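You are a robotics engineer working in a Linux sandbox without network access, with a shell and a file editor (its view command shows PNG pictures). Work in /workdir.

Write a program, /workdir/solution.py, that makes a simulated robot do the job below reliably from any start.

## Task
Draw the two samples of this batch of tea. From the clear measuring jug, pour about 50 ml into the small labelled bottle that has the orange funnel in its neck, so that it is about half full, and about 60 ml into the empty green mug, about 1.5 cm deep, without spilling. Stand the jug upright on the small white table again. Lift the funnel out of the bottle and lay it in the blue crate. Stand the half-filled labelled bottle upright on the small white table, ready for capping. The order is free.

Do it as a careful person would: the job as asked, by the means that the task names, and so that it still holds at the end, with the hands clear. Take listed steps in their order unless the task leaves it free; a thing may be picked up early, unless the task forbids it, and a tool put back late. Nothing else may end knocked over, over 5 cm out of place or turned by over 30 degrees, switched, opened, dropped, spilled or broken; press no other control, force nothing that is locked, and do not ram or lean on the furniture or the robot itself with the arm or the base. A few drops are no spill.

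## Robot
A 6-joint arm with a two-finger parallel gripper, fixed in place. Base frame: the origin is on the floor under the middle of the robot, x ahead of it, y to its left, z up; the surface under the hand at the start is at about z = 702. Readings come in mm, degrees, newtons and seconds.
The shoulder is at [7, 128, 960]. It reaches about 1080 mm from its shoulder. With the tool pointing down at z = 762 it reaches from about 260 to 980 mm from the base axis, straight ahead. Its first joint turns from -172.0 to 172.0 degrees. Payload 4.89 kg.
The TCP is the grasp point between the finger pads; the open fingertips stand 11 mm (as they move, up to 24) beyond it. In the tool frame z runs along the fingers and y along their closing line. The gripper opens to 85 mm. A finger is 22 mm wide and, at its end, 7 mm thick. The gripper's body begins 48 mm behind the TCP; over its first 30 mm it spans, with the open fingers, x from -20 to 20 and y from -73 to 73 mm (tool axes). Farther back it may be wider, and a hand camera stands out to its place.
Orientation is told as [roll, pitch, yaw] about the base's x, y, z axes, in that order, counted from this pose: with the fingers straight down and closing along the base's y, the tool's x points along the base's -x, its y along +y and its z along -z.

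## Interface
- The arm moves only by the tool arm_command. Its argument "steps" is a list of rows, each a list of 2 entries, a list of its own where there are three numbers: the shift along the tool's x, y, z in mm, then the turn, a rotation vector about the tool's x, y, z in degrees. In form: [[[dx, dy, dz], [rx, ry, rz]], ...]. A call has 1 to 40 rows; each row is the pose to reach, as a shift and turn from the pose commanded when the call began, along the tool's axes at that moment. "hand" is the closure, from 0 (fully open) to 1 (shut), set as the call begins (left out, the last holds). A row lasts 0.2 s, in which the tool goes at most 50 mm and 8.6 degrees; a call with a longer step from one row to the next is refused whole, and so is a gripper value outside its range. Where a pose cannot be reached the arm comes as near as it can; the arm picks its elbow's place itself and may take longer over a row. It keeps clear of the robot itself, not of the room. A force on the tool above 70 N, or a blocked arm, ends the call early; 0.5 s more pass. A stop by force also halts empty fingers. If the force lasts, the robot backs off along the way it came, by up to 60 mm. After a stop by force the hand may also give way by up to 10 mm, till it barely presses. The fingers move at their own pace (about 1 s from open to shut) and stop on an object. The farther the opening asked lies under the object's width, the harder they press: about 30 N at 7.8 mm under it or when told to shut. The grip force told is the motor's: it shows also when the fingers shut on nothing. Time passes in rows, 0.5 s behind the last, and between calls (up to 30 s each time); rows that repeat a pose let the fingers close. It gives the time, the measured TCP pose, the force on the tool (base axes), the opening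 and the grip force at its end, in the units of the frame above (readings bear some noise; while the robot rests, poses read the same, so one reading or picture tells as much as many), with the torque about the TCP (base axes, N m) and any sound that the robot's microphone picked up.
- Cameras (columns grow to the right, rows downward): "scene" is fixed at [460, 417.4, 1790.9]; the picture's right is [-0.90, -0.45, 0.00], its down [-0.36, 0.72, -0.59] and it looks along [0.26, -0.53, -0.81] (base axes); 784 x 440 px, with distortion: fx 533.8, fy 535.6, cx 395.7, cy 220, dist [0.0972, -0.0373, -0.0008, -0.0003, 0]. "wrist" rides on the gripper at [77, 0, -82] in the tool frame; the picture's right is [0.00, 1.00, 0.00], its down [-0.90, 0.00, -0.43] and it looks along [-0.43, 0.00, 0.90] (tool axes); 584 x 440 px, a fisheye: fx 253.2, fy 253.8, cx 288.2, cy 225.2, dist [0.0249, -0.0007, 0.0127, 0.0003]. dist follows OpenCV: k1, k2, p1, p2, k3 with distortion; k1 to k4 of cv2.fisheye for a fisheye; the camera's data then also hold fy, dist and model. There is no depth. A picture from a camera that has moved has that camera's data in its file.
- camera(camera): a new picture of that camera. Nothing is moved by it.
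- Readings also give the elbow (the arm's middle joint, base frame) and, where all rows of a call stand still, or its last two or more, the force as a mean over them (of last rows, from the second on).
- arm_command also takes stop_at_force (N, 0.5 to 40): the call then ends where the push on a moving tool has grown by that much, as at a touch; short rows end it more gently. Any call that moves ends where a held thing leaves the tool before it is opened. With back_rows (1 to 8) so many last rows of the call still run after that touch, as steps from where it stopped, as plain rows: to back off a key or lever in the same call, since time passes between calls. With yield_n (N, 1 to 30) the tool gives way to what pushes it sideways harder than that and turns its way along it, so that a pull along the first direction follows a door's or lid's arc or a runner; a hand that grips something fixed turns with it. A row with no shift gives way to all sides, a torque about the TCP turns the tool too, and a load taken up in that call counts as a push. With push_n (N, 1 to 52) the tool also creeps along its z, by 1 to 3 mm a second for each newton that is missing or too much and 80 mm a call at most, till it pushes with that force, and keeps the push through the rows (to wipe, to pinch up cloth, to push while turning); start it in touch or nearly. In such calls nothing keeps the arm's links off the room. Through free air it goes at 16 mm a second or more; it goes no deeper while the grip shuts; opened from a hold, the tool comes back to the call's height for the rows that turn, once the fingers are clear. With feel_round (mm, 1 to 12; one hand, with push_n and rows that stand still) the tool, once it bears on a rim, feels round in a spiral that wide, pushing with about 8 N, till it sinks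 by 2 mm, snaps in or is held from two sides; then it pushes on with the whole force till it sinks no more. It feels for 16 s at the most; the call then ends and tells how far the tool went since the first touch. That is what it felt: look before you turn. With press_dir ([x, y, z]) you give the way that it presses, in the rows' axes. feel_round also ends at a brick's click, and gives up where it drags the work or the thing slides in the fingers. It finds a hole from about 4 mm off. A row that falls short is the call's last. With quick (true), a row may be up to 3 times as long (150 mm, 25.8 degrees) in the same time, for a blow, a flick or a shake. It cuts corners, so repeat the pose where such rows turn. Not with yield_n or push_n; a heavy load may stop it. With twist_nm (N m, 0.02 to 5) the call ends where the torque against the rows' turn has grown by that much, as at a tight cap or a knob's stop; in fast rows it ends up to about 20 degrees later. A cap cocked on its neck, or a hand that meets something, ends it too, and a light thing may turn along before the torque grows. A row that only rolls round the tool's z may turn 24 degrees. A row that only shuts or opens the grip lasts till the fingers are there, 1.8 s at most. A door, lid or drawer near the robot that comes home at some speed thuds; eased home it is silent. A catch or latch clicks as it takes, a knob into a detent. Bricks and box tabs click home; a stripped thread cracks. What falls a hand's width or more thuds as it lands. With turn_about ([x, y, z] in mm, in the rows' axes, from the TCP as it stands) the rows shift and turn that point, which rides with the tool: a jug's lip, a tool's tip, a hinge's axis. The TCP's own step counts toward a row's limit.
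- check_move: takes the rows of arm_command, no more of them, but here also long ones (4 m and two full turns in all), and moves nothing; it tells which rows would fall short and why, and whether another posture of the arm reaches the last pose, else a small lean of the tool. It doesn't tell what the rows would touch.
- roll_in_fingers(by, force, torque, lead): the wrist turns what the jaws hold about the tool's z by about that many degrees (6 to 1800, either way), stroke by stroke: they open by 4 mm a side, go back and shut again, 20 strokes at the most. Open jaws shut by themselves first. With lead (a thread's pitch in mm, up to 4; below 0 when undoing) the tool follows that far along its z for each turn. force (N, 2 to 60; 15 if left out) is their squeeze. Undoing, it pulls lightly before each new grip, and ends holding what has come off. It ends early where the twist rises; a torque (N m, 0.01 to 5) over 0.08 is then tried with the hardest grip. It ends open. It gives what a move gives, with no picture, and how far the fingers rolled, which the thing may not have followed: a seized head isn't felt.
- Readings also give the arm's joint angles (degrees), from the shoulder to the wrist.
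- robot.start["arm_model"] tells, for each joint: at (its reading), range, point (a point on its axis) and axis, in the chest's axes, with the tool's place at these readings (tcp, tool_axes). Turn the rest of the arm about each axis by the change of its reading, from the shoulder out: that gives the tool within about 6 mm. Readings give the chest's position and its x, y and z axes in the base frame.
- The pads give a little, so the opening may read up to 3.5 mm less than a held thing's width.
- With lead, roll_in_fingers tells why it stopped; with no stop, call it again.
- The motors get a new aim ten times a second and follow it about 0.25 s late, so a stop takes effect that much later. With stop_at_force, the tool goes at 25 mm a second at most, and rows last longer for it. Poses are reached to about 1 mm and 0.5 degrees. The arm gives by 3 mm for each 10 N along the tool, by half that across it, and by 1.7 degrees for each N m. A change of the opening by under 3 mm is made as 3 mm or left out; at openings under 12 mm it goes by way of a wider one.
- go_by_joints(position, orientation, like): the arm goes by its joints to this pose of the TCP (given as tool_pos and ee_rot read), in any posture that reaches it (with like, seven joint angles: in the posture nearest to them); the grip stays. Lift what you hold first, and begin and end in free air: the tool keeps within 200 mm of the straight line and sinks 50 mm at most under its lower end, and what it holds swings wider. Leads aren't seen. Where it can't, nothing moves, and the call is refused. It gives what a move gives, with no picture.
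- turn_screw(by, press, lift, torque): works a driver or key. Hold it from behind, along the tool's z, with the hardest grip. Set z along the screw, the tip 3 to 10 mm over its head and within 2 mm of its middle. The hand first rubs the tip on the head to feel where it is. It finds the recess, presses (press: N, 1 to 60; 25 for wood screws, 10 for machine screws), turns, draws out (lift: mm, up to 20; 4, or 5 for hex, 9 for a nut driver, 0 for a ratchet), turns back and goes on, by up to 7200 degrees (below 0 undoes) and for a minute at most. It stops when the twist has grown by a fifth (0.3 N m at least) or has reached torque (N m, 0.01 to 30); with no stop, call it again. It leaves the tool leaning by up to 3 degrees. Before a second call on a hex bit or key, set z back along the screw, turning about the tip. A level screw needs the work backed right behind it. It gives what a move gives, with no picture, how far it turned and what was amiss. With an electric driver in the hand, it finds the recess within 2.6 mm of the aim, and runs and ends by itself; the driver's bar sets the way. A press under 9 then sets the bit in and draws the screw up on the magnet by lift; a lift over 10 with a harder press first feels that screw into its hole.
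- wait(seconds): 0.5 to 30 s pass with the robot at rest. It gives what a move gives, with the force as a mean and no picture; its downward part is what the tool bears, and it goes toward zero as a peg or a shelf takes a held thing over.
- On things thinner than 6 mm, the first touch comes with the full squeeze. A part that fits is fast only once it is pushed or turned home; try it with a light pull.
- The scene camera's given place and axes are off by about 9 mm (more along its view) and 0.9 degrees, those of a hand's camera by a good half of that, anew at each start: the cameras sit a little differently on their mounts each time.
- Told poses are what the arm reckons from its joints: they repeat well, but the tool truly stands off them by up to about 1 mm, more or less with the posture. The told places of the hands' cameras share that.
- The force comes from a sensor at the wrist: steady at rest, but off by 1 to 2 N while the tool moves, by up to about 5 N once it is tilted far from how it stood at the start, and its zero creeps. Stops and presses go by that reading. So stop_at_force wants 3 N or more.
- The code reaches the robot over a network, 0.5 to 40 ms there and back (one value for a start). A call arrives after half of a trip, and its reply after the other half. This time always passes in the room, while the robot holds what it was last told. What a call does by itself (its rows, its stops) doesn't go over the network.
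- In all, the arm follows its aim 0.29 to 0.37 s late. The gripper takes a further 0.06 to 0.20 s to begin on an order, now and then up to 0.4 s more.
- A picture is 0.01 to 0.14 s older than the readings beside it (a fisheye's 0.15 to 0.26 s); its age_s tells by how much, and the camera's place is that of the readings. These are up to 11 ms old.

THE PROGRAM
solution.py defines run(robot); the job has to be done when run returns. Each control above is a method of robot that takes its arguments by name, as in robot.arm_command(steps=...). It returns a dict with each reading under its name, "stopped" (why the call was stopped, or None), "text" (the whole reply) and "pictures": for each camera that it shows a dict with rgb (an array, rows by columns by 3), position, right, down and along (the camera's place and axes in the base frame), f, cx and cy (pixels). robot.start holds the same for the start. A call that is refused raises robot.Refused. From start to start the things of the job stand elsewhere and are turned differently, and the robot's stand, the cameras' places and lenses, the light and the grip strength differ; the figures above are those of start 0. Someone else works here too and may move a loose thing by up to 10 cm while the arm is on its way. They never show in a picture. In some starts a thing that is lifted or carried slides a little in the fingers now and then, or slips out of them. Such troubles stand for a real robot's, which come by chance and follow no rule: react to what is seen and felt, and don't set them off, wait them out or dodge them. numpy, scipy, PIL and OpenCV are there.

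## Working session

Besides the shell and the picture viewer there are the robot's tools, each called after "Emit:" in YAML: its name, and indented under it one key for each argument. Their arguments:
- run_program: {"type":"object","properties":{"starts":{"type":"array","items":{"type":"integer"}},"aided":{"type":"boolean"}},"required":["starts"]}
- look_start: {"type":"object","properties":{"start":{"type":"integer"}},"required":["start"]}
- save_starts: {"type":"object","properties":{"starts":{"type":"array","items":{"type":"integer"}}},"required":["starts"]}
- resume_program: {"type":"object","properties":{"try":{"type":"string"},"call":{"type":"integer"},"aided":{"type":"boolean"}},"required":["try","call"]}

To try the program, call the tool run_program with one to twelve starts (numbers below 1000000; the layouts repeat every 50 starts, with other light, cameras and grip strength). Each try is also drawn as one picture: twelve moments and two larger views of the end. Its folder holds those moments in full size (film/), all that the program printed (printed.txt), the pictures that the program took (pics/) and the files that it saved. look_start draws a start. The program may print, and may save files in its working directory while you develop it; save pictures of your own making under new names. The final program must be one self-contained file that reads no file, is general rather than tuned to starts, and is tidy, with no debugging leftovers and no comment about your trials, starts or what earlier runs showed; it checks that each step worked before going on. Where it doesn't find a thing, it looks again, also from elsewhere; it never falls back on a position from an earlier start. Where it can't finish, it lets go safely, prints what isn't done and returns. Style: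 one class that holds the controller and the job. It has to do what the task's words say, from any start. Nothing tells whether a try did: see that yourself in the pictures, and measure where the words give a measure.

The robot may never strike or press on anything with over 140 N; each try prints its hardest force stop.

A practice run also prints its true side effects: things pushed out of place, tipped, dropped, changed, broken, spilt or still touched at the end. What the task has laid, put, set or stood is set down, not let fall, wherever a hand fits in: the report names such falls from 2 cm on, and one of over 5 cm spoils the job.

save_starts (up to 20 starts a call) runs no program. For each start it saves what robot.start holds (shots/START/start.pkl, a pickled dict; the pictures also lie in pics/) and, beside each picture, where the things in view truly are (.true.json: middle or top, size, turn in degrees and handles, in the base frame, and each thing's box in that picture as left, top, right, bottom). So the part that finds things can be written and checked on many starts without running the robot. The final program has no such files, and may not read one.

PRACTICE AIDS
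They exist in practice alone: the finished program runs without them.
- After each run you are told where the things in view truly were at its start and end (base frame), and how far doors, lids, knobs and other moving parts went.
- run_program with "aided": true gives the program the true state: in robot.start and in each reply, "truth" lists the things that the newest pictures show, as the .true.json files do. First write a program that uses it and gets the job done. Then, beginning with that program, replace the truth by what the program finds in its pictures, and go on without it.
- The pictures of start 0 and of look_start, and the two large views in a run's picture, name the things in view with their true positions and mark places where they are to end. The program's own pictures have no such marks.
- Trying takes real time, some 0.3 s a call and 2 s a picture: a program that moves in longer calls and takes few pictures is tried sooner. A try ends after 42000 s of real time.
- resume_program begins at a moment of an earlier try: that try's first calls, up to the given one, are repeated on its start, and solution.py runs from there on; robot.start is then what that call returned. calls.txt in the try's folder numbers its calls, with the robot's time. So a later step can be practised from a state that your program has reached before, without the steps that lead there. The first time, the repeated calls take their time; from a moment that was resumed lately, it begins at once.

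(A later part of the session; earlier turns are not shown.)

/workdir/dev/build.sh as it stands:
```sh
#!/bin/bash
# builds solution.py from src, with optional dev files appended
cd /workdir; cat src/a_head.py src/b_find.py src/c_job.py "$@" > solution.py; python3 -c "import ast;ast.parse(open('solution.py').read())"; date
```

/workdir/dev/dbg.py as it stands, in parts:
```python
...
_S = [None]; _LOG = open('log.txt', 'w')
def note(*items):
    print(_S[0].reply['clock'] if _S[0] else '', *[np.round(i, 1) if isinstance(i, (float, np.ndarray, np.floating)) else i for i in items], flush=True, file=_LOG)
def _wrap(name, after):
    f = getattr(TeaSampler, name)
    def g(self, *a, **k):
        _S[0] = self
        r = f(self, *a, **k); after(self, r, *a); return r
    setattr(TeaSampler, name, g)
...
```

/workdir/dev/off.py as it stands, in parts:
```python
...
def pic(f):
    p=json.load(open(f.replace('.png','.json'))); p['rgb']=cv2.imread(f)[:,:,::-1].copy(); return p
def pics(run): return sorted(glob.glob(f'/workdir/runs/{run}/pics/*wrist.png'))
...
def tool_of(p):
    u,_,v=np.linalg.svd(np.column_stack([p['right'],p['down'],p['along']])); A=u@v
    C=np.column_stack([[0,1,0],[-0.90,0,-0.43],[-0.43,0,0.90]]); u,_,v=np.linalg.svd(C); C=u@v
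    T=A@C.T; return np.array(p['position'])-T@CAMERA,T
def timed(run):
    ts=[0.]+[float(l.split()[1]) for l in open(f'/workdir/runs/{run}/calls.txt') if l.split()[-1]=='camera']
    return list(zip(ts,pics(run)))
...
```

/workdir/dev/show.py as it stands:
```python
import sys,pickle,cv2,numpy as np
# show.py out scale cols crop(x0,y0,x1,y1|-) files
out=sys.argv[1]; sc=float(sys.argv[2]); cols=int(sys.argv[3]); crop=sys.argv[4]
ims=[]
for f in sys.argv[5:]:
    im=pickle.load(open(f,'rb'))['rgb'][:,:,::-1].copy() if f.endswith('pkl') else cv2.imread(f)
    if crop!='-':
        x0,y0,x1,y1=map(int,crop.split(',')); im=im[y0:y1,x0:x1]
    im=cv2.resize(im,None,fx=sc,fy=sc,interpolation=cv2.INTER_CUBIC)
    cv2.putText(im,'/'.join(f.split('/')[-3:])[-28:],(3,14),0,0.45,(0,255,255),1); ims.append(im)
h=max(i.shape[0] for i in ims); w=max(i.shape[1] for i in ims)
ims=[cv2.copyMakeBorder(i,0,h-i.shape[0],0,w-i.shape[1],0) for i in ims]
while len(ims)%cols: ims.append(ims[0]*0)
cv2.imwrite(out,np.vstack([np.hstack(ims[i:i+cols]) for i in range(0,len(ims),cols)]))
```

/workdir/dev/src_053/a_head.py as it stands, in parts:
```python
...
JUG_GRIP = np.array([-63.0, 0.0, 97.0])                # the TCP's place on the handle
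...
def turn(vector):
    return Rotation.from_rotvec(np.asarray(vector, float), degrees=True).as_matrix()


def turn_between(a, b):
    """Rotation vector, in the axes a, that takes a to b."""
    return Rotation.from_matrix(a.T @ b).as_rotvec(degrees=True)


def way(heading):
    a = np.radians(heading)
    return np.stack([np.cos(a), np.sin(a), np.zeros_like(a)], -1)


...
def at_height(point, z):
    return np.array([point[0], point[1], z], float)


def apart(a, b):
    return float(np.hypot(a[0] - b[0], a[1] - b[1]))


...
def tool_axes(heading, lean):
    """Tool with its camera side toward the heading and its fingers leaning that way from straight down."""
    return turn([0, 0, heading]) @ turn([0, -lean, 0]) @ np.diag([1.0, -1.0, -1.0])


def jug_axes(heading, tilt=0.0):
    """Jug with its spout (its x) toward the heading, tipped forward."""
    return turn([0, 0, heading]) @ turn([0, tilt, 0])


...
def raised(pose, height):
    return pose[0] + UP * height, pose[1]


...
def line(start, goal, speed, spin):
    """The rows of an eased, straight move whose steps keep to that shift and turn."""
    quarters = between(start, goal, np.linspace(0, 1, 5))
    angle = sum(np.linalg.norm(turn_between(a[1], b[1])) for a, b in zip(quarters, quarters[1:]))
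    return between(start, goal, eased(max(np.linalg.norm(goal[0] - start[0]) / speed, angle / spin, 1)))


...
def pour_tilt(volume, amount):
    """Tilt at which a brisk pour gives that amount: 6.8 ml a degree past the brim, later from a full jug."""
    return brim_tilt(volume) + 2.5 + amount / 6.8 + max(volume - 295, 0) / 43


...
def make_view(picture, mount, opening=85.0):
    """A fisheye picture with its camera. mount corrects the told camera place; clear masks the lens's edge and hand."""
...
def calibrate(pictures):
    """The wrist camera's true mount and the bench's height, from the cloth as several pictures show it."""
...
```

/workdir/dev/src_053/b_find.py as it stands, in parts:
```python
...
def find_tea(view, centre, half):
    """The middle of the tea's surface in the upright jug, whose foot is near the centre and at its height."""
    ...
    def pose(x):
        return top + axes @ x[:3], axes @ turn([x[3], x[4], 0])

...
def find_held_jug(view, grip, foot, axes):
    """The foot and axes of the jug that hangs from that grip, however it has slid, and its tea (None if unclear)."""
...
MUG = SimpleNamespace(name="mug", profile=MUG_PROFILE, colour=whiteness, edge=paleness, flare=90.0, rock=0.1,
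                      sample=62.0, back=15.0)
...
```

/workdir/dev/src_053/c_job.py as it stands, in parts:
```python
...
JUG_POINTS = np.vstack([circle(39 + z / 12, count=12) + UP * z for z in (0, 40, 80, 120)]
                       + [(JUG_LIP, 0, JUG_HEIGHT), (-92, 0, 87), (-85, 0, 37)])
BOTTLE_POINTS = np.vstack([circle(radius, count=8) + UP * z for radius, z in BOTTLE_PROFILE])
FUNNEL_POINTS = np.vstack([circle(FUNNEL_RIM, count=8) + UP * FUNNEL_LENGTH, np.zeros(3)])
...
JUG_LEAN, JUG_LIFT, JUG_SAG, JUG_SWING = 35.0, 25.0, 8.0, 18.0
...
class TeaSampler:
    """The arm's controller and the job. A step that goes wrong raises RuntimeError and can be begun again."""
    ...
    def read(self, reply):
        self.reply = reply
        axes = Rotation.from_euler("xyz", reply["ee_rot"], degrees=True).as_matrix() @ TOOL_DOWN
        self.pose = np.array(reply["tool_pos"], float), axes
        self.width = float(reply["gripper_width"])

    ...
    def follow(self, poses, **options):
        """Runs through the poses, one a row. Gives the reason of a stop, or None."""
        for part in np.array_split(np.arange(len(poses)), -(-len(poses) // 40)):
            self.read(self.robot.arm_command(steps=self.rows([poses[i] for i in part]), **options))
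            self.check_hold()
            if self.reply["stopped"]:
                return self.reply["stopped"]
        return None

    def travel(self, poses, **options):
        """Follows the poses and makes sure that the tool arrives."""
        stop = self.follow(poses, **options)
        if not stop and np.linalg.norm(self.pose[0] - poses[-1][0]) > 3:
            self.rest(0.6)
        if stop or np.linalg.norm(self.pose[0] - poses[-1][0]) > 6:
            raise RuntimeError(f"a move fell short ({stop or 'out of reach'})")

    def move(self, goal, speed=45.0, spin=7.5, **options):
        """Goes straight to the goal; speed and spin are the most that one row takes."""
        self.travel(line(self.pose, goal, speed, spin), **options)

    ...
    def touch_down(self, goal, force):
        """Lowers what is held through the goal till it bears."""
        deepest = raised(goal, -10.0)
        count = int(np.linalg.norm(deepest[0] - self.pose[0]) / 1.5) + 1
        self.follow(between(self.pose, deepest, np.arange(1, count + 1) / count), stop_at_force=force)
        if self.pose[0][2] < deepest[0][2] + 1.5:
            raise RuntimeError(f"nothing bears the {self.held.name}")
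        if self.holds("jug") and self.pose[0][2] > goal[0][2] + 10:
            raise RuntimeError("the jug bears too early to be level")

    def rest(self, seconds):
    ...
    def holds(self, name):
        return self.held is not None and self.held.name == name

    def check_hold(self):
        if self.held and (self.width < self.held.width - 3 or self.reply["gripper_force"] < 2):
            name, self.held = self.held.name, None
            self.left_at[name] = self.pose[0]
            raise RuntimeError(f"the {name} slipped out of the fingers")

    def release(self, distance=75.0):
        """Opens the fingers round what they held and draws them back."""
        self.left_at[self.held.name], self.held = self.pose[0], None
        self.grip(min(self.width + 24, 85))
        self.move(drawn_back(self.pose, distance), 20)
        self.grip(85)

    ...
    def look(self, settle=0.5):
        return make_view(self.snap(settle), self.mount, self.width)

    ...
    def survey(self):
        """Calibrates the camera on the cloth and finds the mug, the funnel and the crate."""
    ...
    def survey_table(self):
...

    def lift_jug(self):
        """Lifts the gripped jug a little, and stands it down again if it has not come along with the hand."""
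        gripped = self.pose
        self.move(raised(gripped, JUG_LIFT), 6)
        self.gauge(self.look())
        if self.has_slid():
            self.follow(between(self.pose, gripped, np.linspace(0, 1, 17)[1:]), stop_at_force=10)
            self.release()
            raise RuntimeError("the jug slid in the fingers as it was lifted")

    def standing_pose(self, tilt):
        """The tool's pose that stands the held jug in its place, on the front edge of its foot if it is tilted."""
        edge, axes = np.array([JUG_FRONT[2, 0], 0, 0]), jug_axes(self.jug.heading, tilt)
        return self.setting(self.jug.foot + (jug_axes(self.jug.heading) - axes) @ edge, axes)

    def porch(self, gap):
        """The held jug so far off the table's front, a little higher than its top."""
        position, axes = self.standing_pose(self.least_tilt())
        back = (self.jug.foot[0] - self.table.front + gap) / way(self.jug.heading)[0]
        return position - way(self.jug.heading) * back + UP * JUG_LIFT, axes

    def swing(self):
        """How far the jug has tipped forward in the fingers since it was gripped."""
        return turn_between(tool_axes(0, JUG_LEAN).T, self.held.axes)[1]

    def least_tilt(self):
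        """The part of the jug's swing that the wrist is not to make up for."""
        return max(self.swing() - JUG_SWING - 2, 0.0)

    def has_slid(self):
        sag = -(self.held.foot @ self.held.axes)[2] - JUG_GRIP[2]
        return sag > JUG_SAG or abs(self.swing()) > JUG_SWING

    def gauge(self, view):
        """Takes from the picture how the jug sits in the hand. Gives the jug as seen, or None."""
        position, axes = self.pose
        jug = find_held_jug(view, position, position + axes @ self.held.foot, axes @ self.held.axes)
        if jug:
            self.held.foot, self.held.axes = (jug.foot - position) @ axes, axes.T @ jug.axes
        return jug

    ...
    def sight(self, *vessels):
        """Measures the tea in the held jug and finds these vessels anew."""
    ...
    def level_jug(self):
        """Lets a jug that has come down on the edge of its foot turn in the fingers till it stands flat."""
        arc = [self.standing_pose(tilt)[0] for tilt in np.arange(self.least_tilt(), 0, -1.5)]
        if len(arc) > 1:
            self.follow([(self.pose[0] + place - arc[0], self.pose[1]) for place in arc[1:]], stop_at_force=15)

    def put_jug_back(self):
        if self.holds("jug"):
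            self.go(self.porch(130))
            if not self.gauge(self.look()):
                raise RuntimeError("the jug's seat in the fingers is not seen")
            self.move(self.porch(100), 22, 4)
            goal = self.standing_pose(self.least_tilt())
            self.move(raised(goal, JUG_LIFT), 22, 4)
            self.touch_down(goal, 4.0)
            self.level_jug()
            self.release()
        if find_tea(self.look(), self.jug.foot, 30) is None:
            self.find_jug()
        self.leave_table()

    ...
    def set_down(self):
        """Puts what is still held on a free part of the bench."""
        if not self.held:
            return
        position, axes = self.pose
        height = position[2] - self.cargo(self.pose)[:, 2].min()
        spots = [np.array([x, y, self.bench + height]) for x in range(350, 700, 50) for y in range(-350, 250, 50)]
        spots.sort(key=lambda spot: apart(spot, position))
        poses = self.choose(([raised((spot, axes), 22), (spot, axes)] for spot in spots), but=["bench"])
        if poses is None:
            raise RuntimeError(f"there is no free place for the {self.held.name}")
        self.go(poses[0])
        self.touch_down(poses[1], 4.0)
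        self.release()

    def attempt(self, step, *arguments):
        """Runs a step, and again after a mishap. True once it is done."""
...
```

```bash
cd /workdir; ls runs/057_start13320/pics; cat > dev/t_over.py <<'E'
from off import *
fs=timed('053_start13320'); m,b=calibrate([pic(f) for _,f in fs[1:5]])
A=tool_axes(0,35).T; H=(-A@JUG_GRIP,A)
for f in pics('057_start13320'):
    p=pic(f); v=make_view(p,m,22.4); pos,T=tool_of(p)
    j=find_held_jug(v,pos,pos+T@H[0],T@H[1])
    print(f[-13:], j and ((pos-j.foot)@j.axes, turn_between(A,T.T@j.axes), j.foot, j.volume), find_tea(v,at_height(pos+way(10)*63,949),60))
E
cd dev; python3 t_over.py; cd ..; python3 dev/show.py /tmp/a.png 1 2 - $(ls runs/057_start13320/pics/*wrist.png | tail -4 | sed -n '1p;3p')
```

```text
038_wrist.json
038_wrist.png
039_wrist.json
039_wrist.png
042_wrist.json
042_wrist.png
044_wrist.json
044_wrist.png
046_wrist.json
046_wrist.png
038_wrist.png (array([-64.2,   1. ,  93.5]), array([ 0.2,  0.7, -0. ]), array([920.8, 131.8, 976.2]), np.float64(372.27192577260894)) [ 923.7  132.6 1046.6]
039_wrist.png (array([-64.2,   1. ,  93.6]), array([ 0.2,  0.6, -0. ]), array([920.9, 131.8, 976.2]), np.float64(372.24296049677713)) [ 923.7  132.6 1046.7]
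042_wrist.png (array([-66.4,   1.1, 115.3]), array([ 0.6,  2.5, -0. ]), array([876.6, 124.5, 953.1]), None) None
044_wrist.png (array([-66.4,   1.1, 118.6]), array([ 0.5,  0.5, -0. ]), array([880.4, 125. , 952. ]), np.float64(376.6011987515867)) [ 881.3  125.3 1027.7]
046_wrist.png (array([-66.4,   1.1, 118.5]), array([0.5, 0.6, 0. ]), array([880.3, 125. , 952. ]), np.float64(373.800590804092)) [ 881.2  125.2 1027.3]
```

View /tmp/a.png

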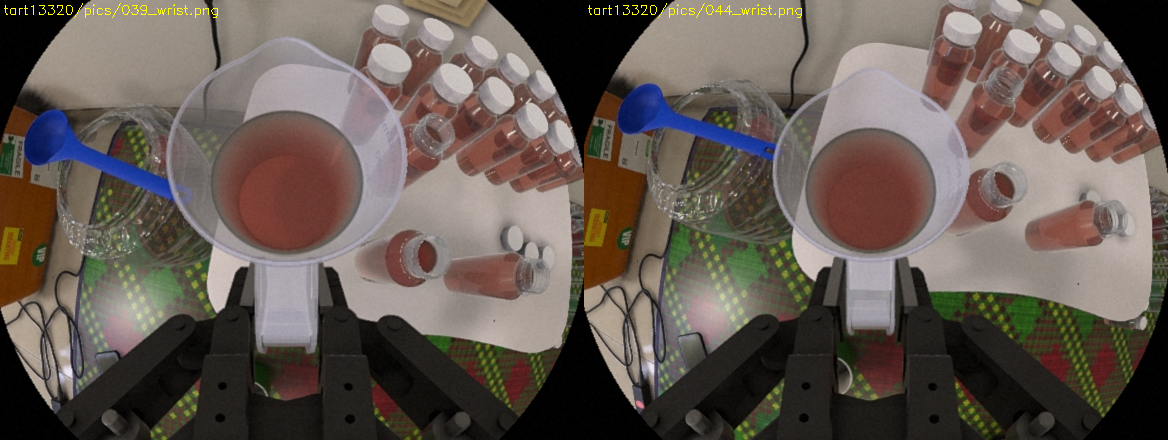

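```bash
cd /workdir && python3 - <<'E'
p='src/c_job.py'; s=open(p).read()
def rep(a,b):
    global s
    assert s.count(a)==1,(s.count(a),a)
    s=s.replace(a,b)
rep('''            self.check_hold()
            if self.reply["stopped"]:
                return self.reply["stopped"]
        return None
''','''            stop = self.reply["stopped"]
            self.check_hold()
            if stop:
                return stop
        return None
''')
rep('''        if self.holds("jug") and self.pose[0][2] > goal[0][2] + 10:
            raise RuntimeError("the jug bears too early to be level")
''','')
rep('''    def check_hold(self):
''','''    def check_hold(self):
        if self.held and self.reply["gripper_force"] < 2:           # a second reading, before the fingers are opened
            self.read(self.robot.wait(seconds=0.5))
''')
a=s.index('    def lift_jug(self):'); b=s.index('    def standing_pose(')
s=s[:a]+'''    def lift_jug(self):
        """Lifts the gripped jug and draws it to the table's edge by feel. If it slides, it is stood down again."""
        self.move(raised(self.pose, JUG_LIFT), 6)
        self.gauge(self.look())
        if not self.has_slid():
            came_down = self.follow(line(self.pose, self.porch(0), 5, 2), stop_at_force=3)
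            self.gauge(self.look())
            if not (came_down or self.has_slid()):
                return
        self.stand_jug()
        raise RuntimeError("the jug slid in the fingers as it was lifted")

'''+s[b:]
rep('''    def put_jug_back(self):
''','''    def stand_jug(self):
        """From near the table's top, stands the held jug in its place. One that bears early has slid again."""
        for _ in range(3):
            goal = self.standing_pose(self.least_tilt())
            over = raised(goal, max(self.pose[0][2] - goal[0][2], 12))
            risen = at_height(self.pose[0], over[0][2]), over[1]
            self.travel(line(self.pose, risen, 8, 3) + line(risen, over, 22, 4))
            self.touch_down(goal, 4.0)
            if self.pose[0][2] < goal[0][2] + 10:
                self.level_jug()
                self.release()
                return
            self.gauge(self.look())
        raise RuntimeError("the jug bears too early to be level")

    def put_jug_back(self):
''')
rep('''            goal = self.standing_pose(self.least_tilt())
            self.move(raised(goal, JUG_LIFT), 22, 4)
            self.touch_down(goal, 4.0)
            self.level_jug()
            self.release()
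        if find_tea''','''            self.stand_jug()
        if find_tea''')
rep('''BOTTLE_POINTS =''','''SWUNG_JUG_POINTS = np.vstack([JUG_GRIP + 1.2 * (JUG_POINTS - JUG_GRIP) @ jug_axes(0, a).T for a in (0, 30, 60, 90)])
BOTTLE_POINTS =''')
rep('''        """Puts what is still held on a free part of the bench."""
        if not self.held:
            return
''','''        """Puts what is still held on a free part of the bench; the jug with room for any way that it may hang."""
        if not self.held:
            return
        if self.holds("jug"):
            self.held.points = SWUNG_JUG_POINTS
''')
rep('''        self.touch_down(poses[1], 4.0)
        self.release()
''','''        self.touch_down(raised(poses[1], -80), 4.0)
        self.release()
''')
open(p,'w').write(s)
E
cat >> dev/dbg.py <<'E'
_fo3 = TeaSampler.follow
def _fo4(self, poses, **o):
    f0, t0, p0 = np.array(self.reply['ft_force']), np.array(self.reply['wrist_torque']), self.pose[0]
    try: return _fo3(self, poses, **o)
    finally:
        if inspect.stack()[1].function == 'lift_jug': note('  carry', apart(p0, self.pose[0]), 'of', apart(p0, poses[-1][0]), 'dF', np.array(self.reply['ft_force']) - f0, 'dT', 10 * (np.array(self.reply['wrist_torque']) - t0), str(self.reply['stopped'])[:30])
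TeaSampler.follow = _fo4
_wrap('gauge', lambda s, r, v: inspect.stack()[2].function in ('lift_jug', 'stand_jug') and note('  seat', inspect.stack()[2].function, bool(r), -s.held.foot @ s.held.axes, s.swing()))
E
dev/build.sh dev/dbg.py; awk 'length>120{print FILENAME": "FNR}' src/*.py
```

```text
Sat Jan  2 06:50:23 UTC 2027
```

Emit:
run_program:
  starts: [13320,11319,6308,5021,5025,6517]

```text
start 13320: the program ran to its end; ended at 236 s after 151 calls; force stops 0; side effects: none; picture: runs/058_start13320/film.png
truly, at the start (base frame, mm): measuring jug middle [907.0, 131.0, 1009.0], turned 10.0 degrees; labelled sample bottle middle [570.0, -50.0, 756.0], turned -90.0 degrees; tasting mug middle [634.0, 166.0, 749.0], turned 131.0 degrees; white lap table top [965.0, -50.0, 949.0], turned -90.0 degrees; small orange funnel middle [570.0, -50.0, 815.0], turned -90.0 degrees; crate top [372.0, -187.0, 714.0], turned -84.0 degrees
truly, at the end (base frame, mm): measuring jug middle [910.0, 131.0, 1009.0], turned 10.0 degrees; labelled sample bottle middle [864.0, -232.0, 1003.0], turned -138.0 degrees; tasting mug middle [634.0, 166.0, 749.0], turned 131.0 degrees; white lap table top [965.0, -50.0, 949.0], turned -90.0 degrees; small orange funnel middle [337.0, -215.0, 735.0], turned -47.0 degrees; crate top [372.0, -187.0, 714.0], turned -84.0 degrees
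truly, parts that move: phone side button slides from 0 (shut) to 1 (open) mm: -0 at the start, -0 to -0 on the way, -0 at the end; left table leg turns from 0 (shut) to 99 (open) degrees: -0 at the start, -0 to -0 on the way, -0 at the end; right table leg turns from 0 (shut) to 99 (open) degrees: -0 at the start, -0 to -0 on the way, -0 at the end
Poured 68 ml into the mug.
Poured 46 ml into the funnel.
The job is done.

start 11319: the program ran to its end; ended at 244 s after 146 calls; force stops 0; side effects: none; picture: runs/058_start11319/film.png
truly, at the start (base frame, mm): measuring jug middle [907.0, 131.0, 1009.0], turned 10.0 degrees; labelled sample bottle middle [570.0, -50.0, 756.0], turned -90.0 degrees; tasting mug middle [327.0, 112.0, 749.0], turned -50.0 degrees; white lap table top [965.0, -50.0, 949.0], turned -90.0 degrees; small orange funnel middle [570.0, -50.0, 815.0], turned -90.0 degrees; crate top [362.0, -390.0, 714.0], turned -74.0 degrees
truly, at the end (base frame, mm): measuring jug middle [909.0, 133.0, 1009.0], turned 9.0 degrees; labelled sample bottle middle [865.0, -238.0, 1003.0], turned -136.0 degrees; tasting mug middle [327.0, 112.0, 749.0], turned -50.0 degrees; white lap table top [965.0, -50.0, 949.0], turned -90.0 degrees; small orange funnel middle [326.0, -419.0, 735.0], turned -43.0 degrees; crate top [362.0, -390.0, 714.0], turned -74.0 degrees
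truly, parts that move: phone side button slides from 0 (shut) to 1 (open) mm: -0 at the start, -0 to -0 on the way, -0 at the end; right table leg turns from 0 (shut) to 99 (open) degrees: -0 at the start, -0 to -0 on the way, -0 at the end
Poured 63 ml into the mug.
Poured 50 ml into the funnel.
The job is done.

start 6308: the program ran to its end; ended at 232 s after 141 calls; force stops 0; side effects: none; picture: runs/058_start6308/film.png
truly, at the start (base frame, mm): measuring jug middle [957.0, 81.0, 1009.0], turned 10.0 degrees; labelled sample bottle middle [620.0, -100.0, 756.0], turned -90.0 degrees; tasting mug middle [727.0, 108.0, 749.0], turned -169.0 degrees; white lap table top [1015.0, -100.0, 949.0], turned -90.0 degrees; small orange funnel middle [620.0, -100.0, 815.0], turned -90.0 degrees; crate top [358.0, -302.0, 714.0], turned -53.0 degrees
truly, at the end (base frame, mm): measuring jug middle [959.0, 81.0, 1009.0], turned 10.0 degrees; labelled sample bottle middle [916.0, -285.0, 1003.0], turned -138.0 degrees; tasting mug middle [727.0, 108.0, 749.0], turned -169.0 degrees; white lap table top [1015.0, -100.0, 949.0], turned -90.0 degrees; small orange funnel middle [337.0, -334.0, 735.0], turned -10.0 degrees; crate top [358.0, -302.0, 714.0], turned -53.0 degrees
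truly, parts that move: left table leg turns from 0 (shut) to 99 (open) degrees: -0 at the start, -0 to -0 on the way, -0 at the end; phone side button slides from 0 (shut) to 1 (open) mm: -0 at the start, -0 to -0 on the way, -0 at the end; right table leg turns from 0 (shut) to 99 (open) degrees: -0 at the start, -0 to -0 on the way, -0 at the end
Poured 62 ml into the mug.
Poured 53 ml into the funnel.
The job is done.

start 5021: the program ran to its end; ended at 238 s after 143 calls; force stops 0; side effects: none; picture: runs/058_start5021/film.png
truly, at the start (base frame, mm): measuring jug middle [957.0, 131.0, 1009.0], turned 10.0 degrees; labelled sample bottle middle [620.0, -50.0, 756.0], turned -90.0 degrees; tasting mug middle [452.0, -37.0, 749.0], turned 84.0 degrees; white lap table top [1015.0, -50.0, 949.0], turned -90.0 degrees; small orange funnel middle [620.0, -50.0, 815.0], turned -90.0 degrees; crate top [462.0, -313.0, 714.0], turned -19.0 degrees
truly, at the end (base frame, mm): measuring jug middle [959.0, 130.0, 1009.0], turned 10.0 degrees; labelled sample bottle middle [915.0, -237.0, 1003.0], turned -136.0 degrees; tasting mug middle [452.0, -37.0, 749.0], turned 84.0 degrees; white lap table top [1015.0, -50.0, 949.0], turned -90.0 degrees; small orange funnel middle [433.0, -346.0, 735.0], turned -36.0 degrees; crate top [462.0, -313.0, 714.0], turned -19.0 degrees
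truly, parts that move: right table leg turns from 0 (shut) to 99 (open) degrees: -0 at the start, -0 to -0 on the way, -0 at the end
Poured 63 ml into the mug.
Poured 52 ml into the funnel.
The job is done.

start 5025: the program ran to its end; ended at 429 s after 276 calls; force stops 0; side effects: none; picture: runs/058_start5025/film.png
truly, at the start (base frame, mm): measuring jug middle [909.0, 132.0, 1009.0], turned -179.0 degrees; labelled sample bottle middle [570.0, -50.0, 756.0], turned -90.0 degrees; tasting mug middle [478.0, 154.0, 749.0], turned 64.0 degrees; white lap table top [965.0, -50.0, 949.0], turned -90.0 degrees; small orange funnel middle [570.0, -50.0, 815.0], turned -90.0 degrees; crate top [384.0, -206.0, 714.0], turned -99.0 degrees; blue bottle cap middle [255.0, 524.0, 862.0], turned -70.0 degrees
truly, at the end (base frame, mm): measuring jug middle [871.0, 124.0, 1009.0], turned 19.0 degrees; labelled sample bottle middle [863.0, -237.0, 1003.0], turned -138.0 degrees; tasting mug middle [478.0, 154.0, 749.0], turned 64.0 degrees; white lap table top [965.0, -50.0, 949.0], turned -90.0 degrees; small orange funnel middle [355.0, -174.0, 735.0], turned -125.0 degrees; crate top [384.0, -206.0, 714.0], turned -99.0 degrees
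truly, parts that move: right table leg turns from 0 (shut) to 99 (open) degrees: -0 at the start, -0 to -0 on the way, -0 at the end
Poured 64 ml into the mug.
Trouble: the jug has slid in the fingers.
Poured 49 ml into the funnel.
The job is done.

start 6517: the program ran to its end; ended at 339 s after 217 calls; force stops 0; side effects: none; picture: runs/058_start6517/film.png
truly, at the start (base frame, mm): measuring jug middle [874.0, 146.0, 1009.0], turned 179.0 degrees; labelled sample bottle middle [570.0, -50.0, 756.0], turned -90.0 degrees; tasting mug middle [342.0, -18.0, 749.0], turned -108.0 degrees; white lap table top [965.0, -50.0, 949.0], turned -90.0 degrees; small orange funnel middle [570.0, -50.0, 815.0], turned -90.0 degrees; crate top [515.0, -359.0, 714.0], turned 7.0 degrees
truly, at the end (base frame, mm): measuring jug middle [865.0, 143.0, 1009.0], turned 18.0 degrees; labelled sample bottle middle [864.0, -237.0, 1003.0], turned -135.0 degrees; tasting mug middle [342.0, -18.0, 749.0], turned -108.0 degrees; white lap table top [965.0, -50.0, 949.0], turned -90.0 degrees; small orange funnel middle [484.0, -330.0, 735.0], turned -135.0 degrees; crate top [515.0, -359.0, 714.0], turned 7.0 degrees
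truly, parts that move: right table leg turns from 0 (shut) to 99 (open) degrees: -0 at the start, -0 to -0 on the way, -0 at the end; left table leg turns from 0 (shut) to 99 (open) degrees: -0 at the start, -0 to -0 on the way, -0 at the end
Trouble: the jug slid in the fingers as it was lifted.
Poured 63 ml into the mug.
Poured 52 ml into the funnel.
The job is done.
```

```bash
cd /workdir; for d in runs/058_*; do echo "== $d"; grep -E "take jug|held|recover|down jug|pour |carry|seat|glance F" $d/log.txt | cut -c1-170; done
```

```text
== runs/058_start11319
38.4 take jug 22.4 27.1
41.7   seat lift_jug True [-65.2   1.   94.8] 0.7
48.2   carry 118.8 of 118.9 dF [0.  0.2 1.3] dT [-0.3  1.1  0.2] None
49.2   held [-0.7  0.1 -0.1] [ 0.3 -1.3 -0. ] 372.2
49.2   seat lift_jug True [-65.1   0.8  96.4] -0.6
70.7   held [ 1.7  0.1 -4.7] [0.1 2.6 0. ] 368.4
90.7 pour mug True head 113.5 amount 62.0 lag 0.0
103.7   held [ 2.4 -0.4 -5.2] [ 0.4  3.2 -0. ] 305.7
116.2   held [ 0.9 -0.8 -3. ] [0.1 2.6 0. ] 287.9
125.9 pour funnel True head 34.4 amount 52.0 lag -0.2
145.0 down jug [858.6 121.9] 1.8 w 22.4
== runs/058_start13320
36.8 take jug 22.3 25.6
40.1   seat lift_jug True [-64.7   0.5  94.3] 0.6
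46.5   carry 116.1 of 116.1 dF [0.2 0.8 0.4] dT [-1.   0.5 -0.7] None
47.5   seat lift_jug True [-64.2   0.7  95.6] -0.4
56.1   held [ 2.4  0.  -5.6] [-0.1  3.6 -0. ] 369.9
69.1   held [ 3.1 -0.1 -9.2] [ 0.1  5.4 -0. ] 369.3
85.5 pour mug True head 36.9 amount 62.0 lag 0.0
105.1   held [ 0.8  0.3 -3.2] [-0.1  2.2  0. ] 285.8
114.6 pour funnel True head 74.4 amount 52.0 lag -2.5
125.7   held [-0.2 -0.8 -3.5] [-0.2  2.2  0. ] 260.3
135.1 down jug [857.5 122.8] 1.8 w 22.3
== runs/058_start5021
37.6 take jug 22.4 27.5
40.9   seat lift_jug True [-64.8   1.2  94.2] 0.5
47.4   carry 118.2 of 117.8 dF [ 0.8 -0.1  0.5] dT [0.2 1.2 0.4] None
48.4   held [-0.6 -0.2 -0.3] [ 0.1 -1.5 -0. ] 372.4
48.4   seat lift_jug True [-64.8   1.4  96.1] -0.9
73.0   held [ 1.3  1.1 -5.3] [0.1 3.1 0. ] 354.8
82.1 pour mug True head 137.0 amount 62.0 lag 0.0
112.7 pour funnel True head 56.2 amount 52.0 lag -0.5
117.3   held [  5.9   0.1 -10.7] [0.1 4.7 0. ] 254.1
124.1   held [ 1.9 -0.4 -7.1] [-0.2  5.8  0. ] 255.7
133.7 down jug [904.6 120.7] 2.3 w 22.4
== runs/058_start5025
158.4 take jug 22.4 21.1
161.6   seat lift_jug True [-64.6   0.9  95.6] 0.8
166.7   carry 81.6 of 81.7 dF [0.2 0.1 0.7] dT [-0.2  0.9 -0.1] None
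167.7   held [-0.5 -0.4 -0.2] [ 0.  -1.3  0. ] 371.9
167.7   seat lift_jug True [-64.6   1.2  97.2] -0.4
176.6   held [ 3.   0.2 -6.2] [-0.2  4.5  0. ] 368.8
196.0   held [ 1.  -0.2 -2.9] [-0.2  2.2  0. ] 352.1
205.0 pour mug True head 55.5 amount 62.0 lag 0.0
212.0   held [  7.    0.1 -16.1] [ 0.4  9.4 -0. ] 304.4
220.6   held [ 0.6  0.3 -9.7] [ 0.   7.4 -0. ] 305.4
220.6 recover [409.  -81.5 986.6] 22.4 None
222.8   held [ 0.1 -0.  -2.2] [0.1 1.7 0. ] 304.6
228.8   held [ 0.2 -0.5 -3.3] [-0.1  3.4  0. ] 306.9
238.1 down jug [833.8 112.2] 0.6 w 22.7
269.9 take jug 22.4 20.7
273.2   seat lift_jug True [-64.2   0.9  95.2] 0.9
278.2   carry 83.1 of 83.0 dF [0.3 0.3 0.1] dT [-0.4  0.5 -0.3] None
279.2   held [-0.3  0.3 -0.2] [-0.  -1.3 -0. ] 306.4
279.2   seat lift_jug True [-64.4   0.6  96.9] -0.5
312.3 pour funnel True head 94.3 amount 52.0 lag -1.0
335.1 down jug [824.1 107.6] 1.1 w 22.4
== runs/058_start6308
37.4 take jug 22.4 32.1
40.7   seat lift_jug True [-65.8   0.5  95.1] 1.0
47.2   carry 118.1 of 118.2 dF [ 0.   0.4 -0.1] dT [-0.1 -0.1 -0.3] None
48.2   held [-0.3 -0.3 -0.1] [ 0.3 -1.4  0. ] 371.7
48.2   seat lift_jug True [-66.1   0.6  96.8] -0.3
64.2   held [ 2.  -0.2 -5.4] [0.1 3.5 0. ] 368.6
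81.3 pour mug True head 43.2 amount 62.0 lag 0.0
86.1   held [ 2.2 -0.1 -6.1] [-0.1  3.5  0. ] 306.7
112.2 pour funnel True head 31.5 amount 52.0 lag 0.1
116.9   held [ 2.6  0.1 -3.9] [-0.1  1.9  0. ] 254.4
132.3 down jug [906.2  72. ] 2.0 w 22.4
== runs/058_start6517
105.0 take jug 22.4 37.4
108.2   held [-2.  -0.5  2.7] [-0.1 -0.2  0. ] 372.3
108.2   seat lift_jug True [-63.5   0.5  94.9] -0.2
111.5   carry 12.8 of 48.2 dF [-1.  -0.7  7.4] dT [ 1.8 -4.5  0.4] None
112.5   held [  2.7   0.5 -26.2] [0.  0.3 0. ] None
112.5   seat lift_jug True [-66.3   0.  120.8] 0.1
116.8 down jug [789.5 124. ] 3.1 w 22.7
122.9 recover [ 749.2  110.  1133.9] 85.1 None
143.6 take jug 22.4 37.1
146.8   held [-0.6 -0.  -0. ] [-0.1  1.5  0. ] 372.1
146.8   seat lift_jug True [-64.5   0.2  96. ] 1.4
150.4   carry 48.6 of 49.0 dF [0.5 1.2 1.2] dT [-1.7  1.3 -0.8] None
151.4   seat lift_jug True [-64.4   0.3  96.4] 1.1
162.1   held [ 1.5 -0.2 -3.9] [-0.   2.5  0. ] 368.6
190.8 pour mug True head 77.1 amount 62.0 lag 0.0
227.6 pour funnel True head 34.3 amount 52.0 lag -0.4
246.1 down jug [816.  127.9] 2.2 w 22.7
```

```bash
cd /workdir && cat dev/x_slip.py; cat dev/x_swing.py | head -30
```

```text
_sst = TeaSampler.sits_still; _n = [0]
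def _sst2(self):
    _n[0] += 1
    if _n[0] % 2:
        s = [2, 3, 4.5][(int(abs(self.places['mug'][1]) / 50) + _n[0] // 2) % 3]
        R = turn(self.held.axes[:, 1] * -s); self.held.foot, self.held.axes = R @ self.held.foot, R @ self.held.axes
        note('  FAKE slip', s)
    return _sst(self)
TeaSampler.sits_still = _sst2

# dev: resume of 025_start24 just after the swing
def run(robot):
    s = TeaSampler(robot); _S[0] = s
    s.mount = np.array([-2.8, 3.3, -2.9, .4, .5, -.6])
    s.places = {'mug': np.array([633., 65, 797]), 'funnel': np.array([572., -50, 853])}
    s.crate = SimpleNamespace(middle=np.array([405., -270, 787]), heading=117.)
    s.table = SimpleNamespace(front=810., outline=np.array([[810, -290], [810, 190], [1090, 190], [1090, -290.]]))
    s.jug = SimpleNamespace(foot=np.array([924., 134.4, 949]), heading=9.8)
    R = turn([0, -10, 0]); T = tool_axes(0, 35)
    s.held = SimpleNamespace(name='jug', width=22.3, points=JUG_POINTS, foot=R @ (np.array([64.5, 0, -95]) @ T), axes=R @ T.T)
    print('swing', s.swing())
    s.aims = {'funnel': 246.3}; s.volume = 253.9
    first = [1]
    def step():
        if first: first.pop(); s.gauge(s.look())
        s.pour(FUNNEL)
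    print(s.work([('a', step), ('b', s.put_jug_back), ('c', s.clear_funnel), ('d', s.stand_bottle)]))
    _fin(s, None)
```

```bash
cd /workdir && sed -i 's|max(volume - 295, 0) / 43|max(volume - 295, 0) / 50|' src/a_head.py && cat > dev/x_stand.py <<'E'

def run(robot):
    s = TeaSampler(robot); s.survey(); s.survey_table()
    for k in range(3):
        s.attempt(s.take_jug)
        real = TeaSampler.stand_jug
        def fake(self):
            TeaSampler.stand_jug = real
            if k == 0: R = turn(self.held.axes[:, 1] * -8); self.held.foot, self.held.axes = R @ self.held.foot, R @ self.held.axes
            if k == 1: self.held.foot = self.held.foot + self.held.axes[:, 2] * 15
            note('FAKE', k); real(self)
        if k < 2:
            TeaSampler.stand_jug = fake
            print(k, s.attempt(s.put_jug_back))
        else:
            s.sight(MUG); print(s.attempt(s.set_down))
E
dev/build.sh dev/dbg.py dev/x_stand.py
```

```text
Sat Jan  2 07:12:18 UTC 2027
```

Emit:
run_program:
  starts: [13001,13426,13919]

```text
start 13001: the program ran to its end; ended at 208 s after 132 calls; force stops 0; side effects: none; picture: runs/059_start13001/film.png
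truly, at the start (base frame, mm): measuring jug middle [907.0, 81.0, 1009.0], turned 10.0 degrees; labelled sample bottle middle [570.0, -100.0, 756.0], turned -90.0 degrees; tasting mug middle [349.0, -39.0, 749.0], turned 109.0 degrees; white lap table top [965.0, -100.0, 949.0], turned -90.0 degrees; small orange funnel middle [570.0, -100.0, 815.0], turned -90.0 degrees; crate top [526.0, -325.0, 714.0], turned -86.0 degrees
truly, at the end (base frame, mm): measuring jug middle [597.0, 66.0, 762.0], turned 19.0 degrees; labelled sample bottle middle [570.0, -100.0, 756.0], turned -90.0 degrees; tasting mug middle [349.0, -39.0, 749.0], turned 109.0 degrees; white lap table top [965.0, -100.0, 949.0], turned -90.0 degrees; small orange funnel middle [570.0, -100.0, 815.0], turned -90.0 degrees; crate top [526.0, -325.0, 714.0], turned -86.0 degrees; barrel plug middle [343.0, 318.0, 707.0], turned -65.0 degrees; bottle crate middle [526.0, -325.0, 745.0], turned -86.0 degrees; phone side button middle [573.0, 385.0, 706.0], slid to -0.0 (shut 0.0, open 1.0); black phone middle [531.0, 406.0, 706.0], turned -64.0 degrees; open tea bottle middle [892.0, -5.0, 1003.0], turned -20.0 degrees; open tea bottle middle [890.0, -105.0, 1003.0], turned 50.0 degrees
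truly, parts that move: left table leg turns from 0 (shut) to 99 (open) degrees: -0 at the start, -0 to -0 on the way, -0 at the end; phone side button slides from 0 (shut) to 1 (open) mm: -0 at the start, -0 to -0 on the way, -0 at the end
0 True
1 True
True

start 13426: the program ran to its end; ended at 201 s after 129 calls; force stops 0; side effects: none; picture: runs/059_start13426/film.png
truly, at the start (base frame, mm): measuring jug middle [957.0, 181.0, 1009.0], turned 10.0 degrees; labelled sample bottle middle [620.0, 0.0, 756.0], turned -90.0 degrees; tasting mug middle [763.0, 78.0, 749.0], turned 114.0 degrees; white lap table top [1015.0, 0.0, 949.0], turned -90.0 degrees; small orange funnel middle [620.0, 0.0, 815.0], turned -90.0 degrees; crate top [473.0, -390.0, 714.0], turned -107.0 degrees
truly, at the end (base frame, mm): measuring jug middle [697.0, 216.0, 762.0], turned 19.0 degrees; labelled sample bottle middle [620.0, 0.0, 756.0], turned -90.0 degrees; tasting mug middle [763.0, 78.0, 749.0], turned 114.0 degrees; white lap table top [1015.0, 0.0, 949.0], turned -90.0 degrees; small orange funnel middle [620.0, 0.0, 815.0], turned -90.0 degrees; crate top [473.0, -390.0, 714.0], turned -107.0 degrees; phone side button middle [623.0, 485.0, 706.0], slid to -0.0 (shut 0.0, open 1.0); barrel plug middle [394.0, 418.0, 707.0], turned -65.0 degrees; black phone middle [581.0, 506.0, 706.0], turned -64.0 degrees; open tea bottle middle [942.0, 95.0, 1003.0], turned -20.0 degrees; open tea bottle middle [940.0, -5.0, 1003.0], turned 50.0 degrees; left table leg middle [1015.0, 210.0, 775.0], turned to -0.0 degrees (shut 0.0, open 99.0); big plastic jar middle [987.0, 394.0, 838.0], turned -90.0 degrees; open tea bottle middle [1024.0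, 92.0, 1003.0], turned -90.0 degrees
truly, parts that move: left table leg turns from 0 (shut) to 99 (open) degrees: -0 at the start, -0 to -0 on the way, -0 at the end; phone side button slides from 0 (shut) to 1 (open) mm: -0 at the start, -0 to -0 on the way, -0 at the end
0 True
1 True
True

start 13919: the program ran to its end; ended at 204 s after 131 calls; force stops 0; side effects: none; picture: runs/059_start13919/film.png
truly, at the start (base frame, mm): measuring jug middle [907.0, 131.0, 1009.0], turned 10.0 degrees; labelled sample bottle middle [570.0, -50.0, 756.0], turned -90.0 degrees; tasting mug middle [327.0, 112.0, 749.0], turned -50.0 degrees; white lap table top [965.0, -50.0, 949.0], turned -90.0 degrees; small orange funnel middle [570.0, -50.0, 815.0], turned -90.0 degrees; crate top [362.0, -390.0, 714.0], turned -74.0 degrees
truly, at the end (base frame, mm): measuring jug middle [395.0, -134.0, 762.0], turned 32.0 degrees; labelled sample bottle middle [570.0, -50.0, 756.0], turned -90.0 degrees; tasting mug middle [327.0, 112.0, 749.0], turned -50.0 degrees; white lap table top [965.0, -50.0, 949.0], turned -90.0 degrees; small orange funnel middle [570.0, -50.0, 815.0], turned -90.0 degrees; crate top [362.0, -390.0, 714.0], turned -74.0 degrees; bottle crate middle [362.0, -390.0, 745.0], turned -74.0 degrees
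0 True
1 True
True
```

```bash
cd /workdir && for d in runs/059_*; do echo "== $d"; grep -E "FAKE|recover|down jug|carry|seat stand" $d/log.txt | cut -c1-150; done; cat > dev/x_flat.py <<'E'

def run(robot):
    s = TeaSampler(robot); _S[0] = s
    s.mount = np.array([2.1, .7, -.9, -.2, -.1, 0])
    s.places = {'mug': np.array([641., 158, 797]), 'funnel': np.array([570., -50, 853])}
    s.crate = SimpleNamespace(middle=np.array([372., -187, 787]), heading=96.)
    s.table = SimpleNamespace(front=808., outline=np.array([[810, -290], [810, 190], [1090, 190], [1090, -290.]]))
    s.jug = SimpleNamespace(foot=np.array([924., 134.4, 949]), heading=9.8)
    T = tool_axes(0, 35)
    s.held = SimpleNamespace(name='jug', width=22.3, points=JUG_POINTS, foot=np.array([80.8, 0, -121]) @ T, axes=T.T)
    print(s.attempt(s.set_down))
E
dev/build.sh dev/dbg.py dev/x_flat.py
```

```text
== runs/059_start13001
45.2   carry 117.8 of 117.4 dF [0.  0.8 0.5] dT [-0.9  0.5 -0.4] None
54.2 FAKE 0
61.2 down jug [859.7  71.8] 14.0 w 22.3
62.2   seat stand_jug True [-64.3   0.9  95.1] 0.8
67.4 down jug [860.1  71.8] 1.7 w 22.3
102.3   carry 118.9 of 119.3 dF [ 0.2  0.3 -0.4] dT [-0.1 -0.1 -0.2] None
111.3 FAKE 1
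119.6 down jug [863.8  71.5] 15.9 w 22.9
120.6   seat stand_jug True [-64.2   0.9  94.2] 0.4
125.1 down jug [863.4  71.4] 1.4 w 22.9
160.7   carry 124.9 of 124.7 dF [ 0.  -0.6  0.1] dT [0.9 0.  0.5] None
201.9 down jug [549.8  49.9] 14.5 w 22.3
== runs/059_start13426
52.7   carry 117.9 of 117.3 dF [0.3 0.5 1. ] dT [-0.5  1.2 -0.3] None
62.0 FAKE 0
68.6 down jug [909.7 172.4] 16.7 w 22.8
69.7   seat stand_jug True [-64.8   0.8  92.4] 0.9
75.1 down jug [909.3 172.8] 4.6 w 22.8
111.3   carry 119.9 of 119.9 dF [0.6 0.2 0.3] dT [-0.3  1.1  0.1] None
120.5 FAKE 1
128.4 down jug [913.4 172.7] 18.8 w 22.8
129.4   seat stand_jug True [-64.7   1.2  92.1] 1.0
133.0 down jug [912.6 172.4] 4.6 w 22.8
169.1   carry 124.2 of 123.8 dF [0.7 0.3 0.5] dT [-0.3  1.5 -0.1] None
194.9 down jug [650.5 199.3] 17.2 w 22.4
== runs/059_start13919
48.0   carry 118.7 of 118.7 dF [ 0.  -0.2  0.3] dT [0.5 0.2 0.4] None
57.6 FAKE 0
64.7 down jug [859.4 123.6] 14.3 w 22.4
65.7   seat stand_jug True [-65.5   0.9  94.4] 0.7
71.3 down jug [859.7 123.5] 2.4 w 22.4
108.2   carry 121.3 of 121.3 dF [0.7 0.4 0.3] dT [-0.3  1.1  0.1] None
117.7 FAKE 1
125.9 down jug [862.6 123.7] 16.0 w 22.7
126.9   seat stand_jug True [-65.7   0.5  95. ] 1.0
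130.8 down jug [862. 124.] 6.7 w 22.7
168.2   carry 123.3 of 122.7 dF [ 0.2  0.4 -0.1] dT [-0.4 -0.1  0. ] None
197.2 down jug [ 349.7 -150.1] 45.7 w 23.2
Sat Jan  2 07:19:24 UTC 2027
```

Emit:
resume_program:
  try: "053_start13320"
  call: 53

```text
start 13320: the program ran to its end; ended at 89 s after 9 calls; force stops 0; side effects: jug tipped; spilled 369 ml or g; something was spilt; picture: runs/060_start13320/film.png
truly, at the start (base frame, mm): measuring jug middle [907.0, 131.0, 1009.0], turned 10.0 degrees; labelled sample bottle middle [570.0, -50.0, 756.0], turned -90.0 degrees; tasting mug middle [634.0, 166.0, 749.0], turned 131.0 degrees; white lap table top [965.0, -50.0, 949.0], turned -90.0 degrees; small orange funnel middle [570.0, -50.0, 815.0], turned -90.0 degrees; crate top [372.0, -187.0, 714.0], turned -84.0 degrees
truly, at the end (base frame, mm): measuring jug middle [607.0, -200.0, 766.0], turned 10.0 degrees; labelled sample bottle middle [570.0, -50.0, 756.0], turned -90.0 degrees; tasting mug middle [634.0, 166.0, 749.0], turned 131.0 degrees; white lap table top [965.0, -50.0, 949.0], turned -90.0 degrees; small orange funnel middle [570.0, -50.0, 815.0], turned -90.0 degrees; crate top [372.0, -187.0, 714.0], turned -84.0 degrees; bottle crate middle [372.0, -187.0, 745.0], turned -84.0 degrees; white screw cap middle [806.0, -424.0, 806.0], turned 105.0 degrees; white screw cap middle [844.0, -405.0, 806.0], turned -78.0 degrees; small tea bottle middle [806.0, -424.0, 756.0], turned 105.0 degrees; white screw cap middle [928.0, -209.0, 956.0], turned -30.0 degrees; white screw cap middle [927.0, -170.0, 956.0], turned 120.0 degrees; open tea bottle middle [890.0, -55.0, 1003.0], turned 50.0 degrees; white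 screw cap middle [810.0, -468.0, 806.0], turned 166.0 degrees; small tea bottle middle [844.0, -405.0, 756.0], turned -78.0 degrees; white screw cap middle [778.0, -513.0, 806.0], turned -72.0 degrees
True
```

```bash
cd /workdir && tail -8 runs/059_start13919/log.txt | cut -c1-160; tail -12 runs/059_start13919/calls.txt; ls runs/059_start13919/film; python3 dev/show.py /tmp/a.png 0.9 2 - $(ls runs/059_start13919/film/* | tail -2) $(ls runs/060_start13320/film/* | tail -2)
```

```text
161.3   seat lift_jug True [-65.3   0.4  94.6] 0.5
168.2   carry 123.3 of 122.7 dF [ 0.2  0.4 -0.1] dT [-0.4 -0.1  0. ] None
169.2   held [ 1.8  0.  -4.7] [0.2 2.3 0. ] 373.0
169.2   seat lift_jug True [-66.3   0.3  96.6] 2.8
179.8   look ['tea']
184.7   look ['mug', 'tea']
184.7 sight mug 369.2 [315.4 126. ] [570.6 -50. ]
197.2 down jug [ 349.7 -150.1] 45.7 w 23.2
120 180.4 s check_move
121 180.4 s check_move
122 183.0 s arm_command
123 184.7 s wait
124 184.8 s camera
125 185.3 s check_move
126 187.7 s arm_command
127 196.0 s arm_command
128 197.2 s arm_command
129 199.1 s arm_command
130 201.2 s arm_command
131 203.6 s arm_command
00_0s.png
01_20s.png
02_32s.png
03_55s.png
04_68s.png
05_84s.png
06_96s.png
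07_115s.png
08_129s.png
09_154s.png
10_178s.png
11_204s.png
```

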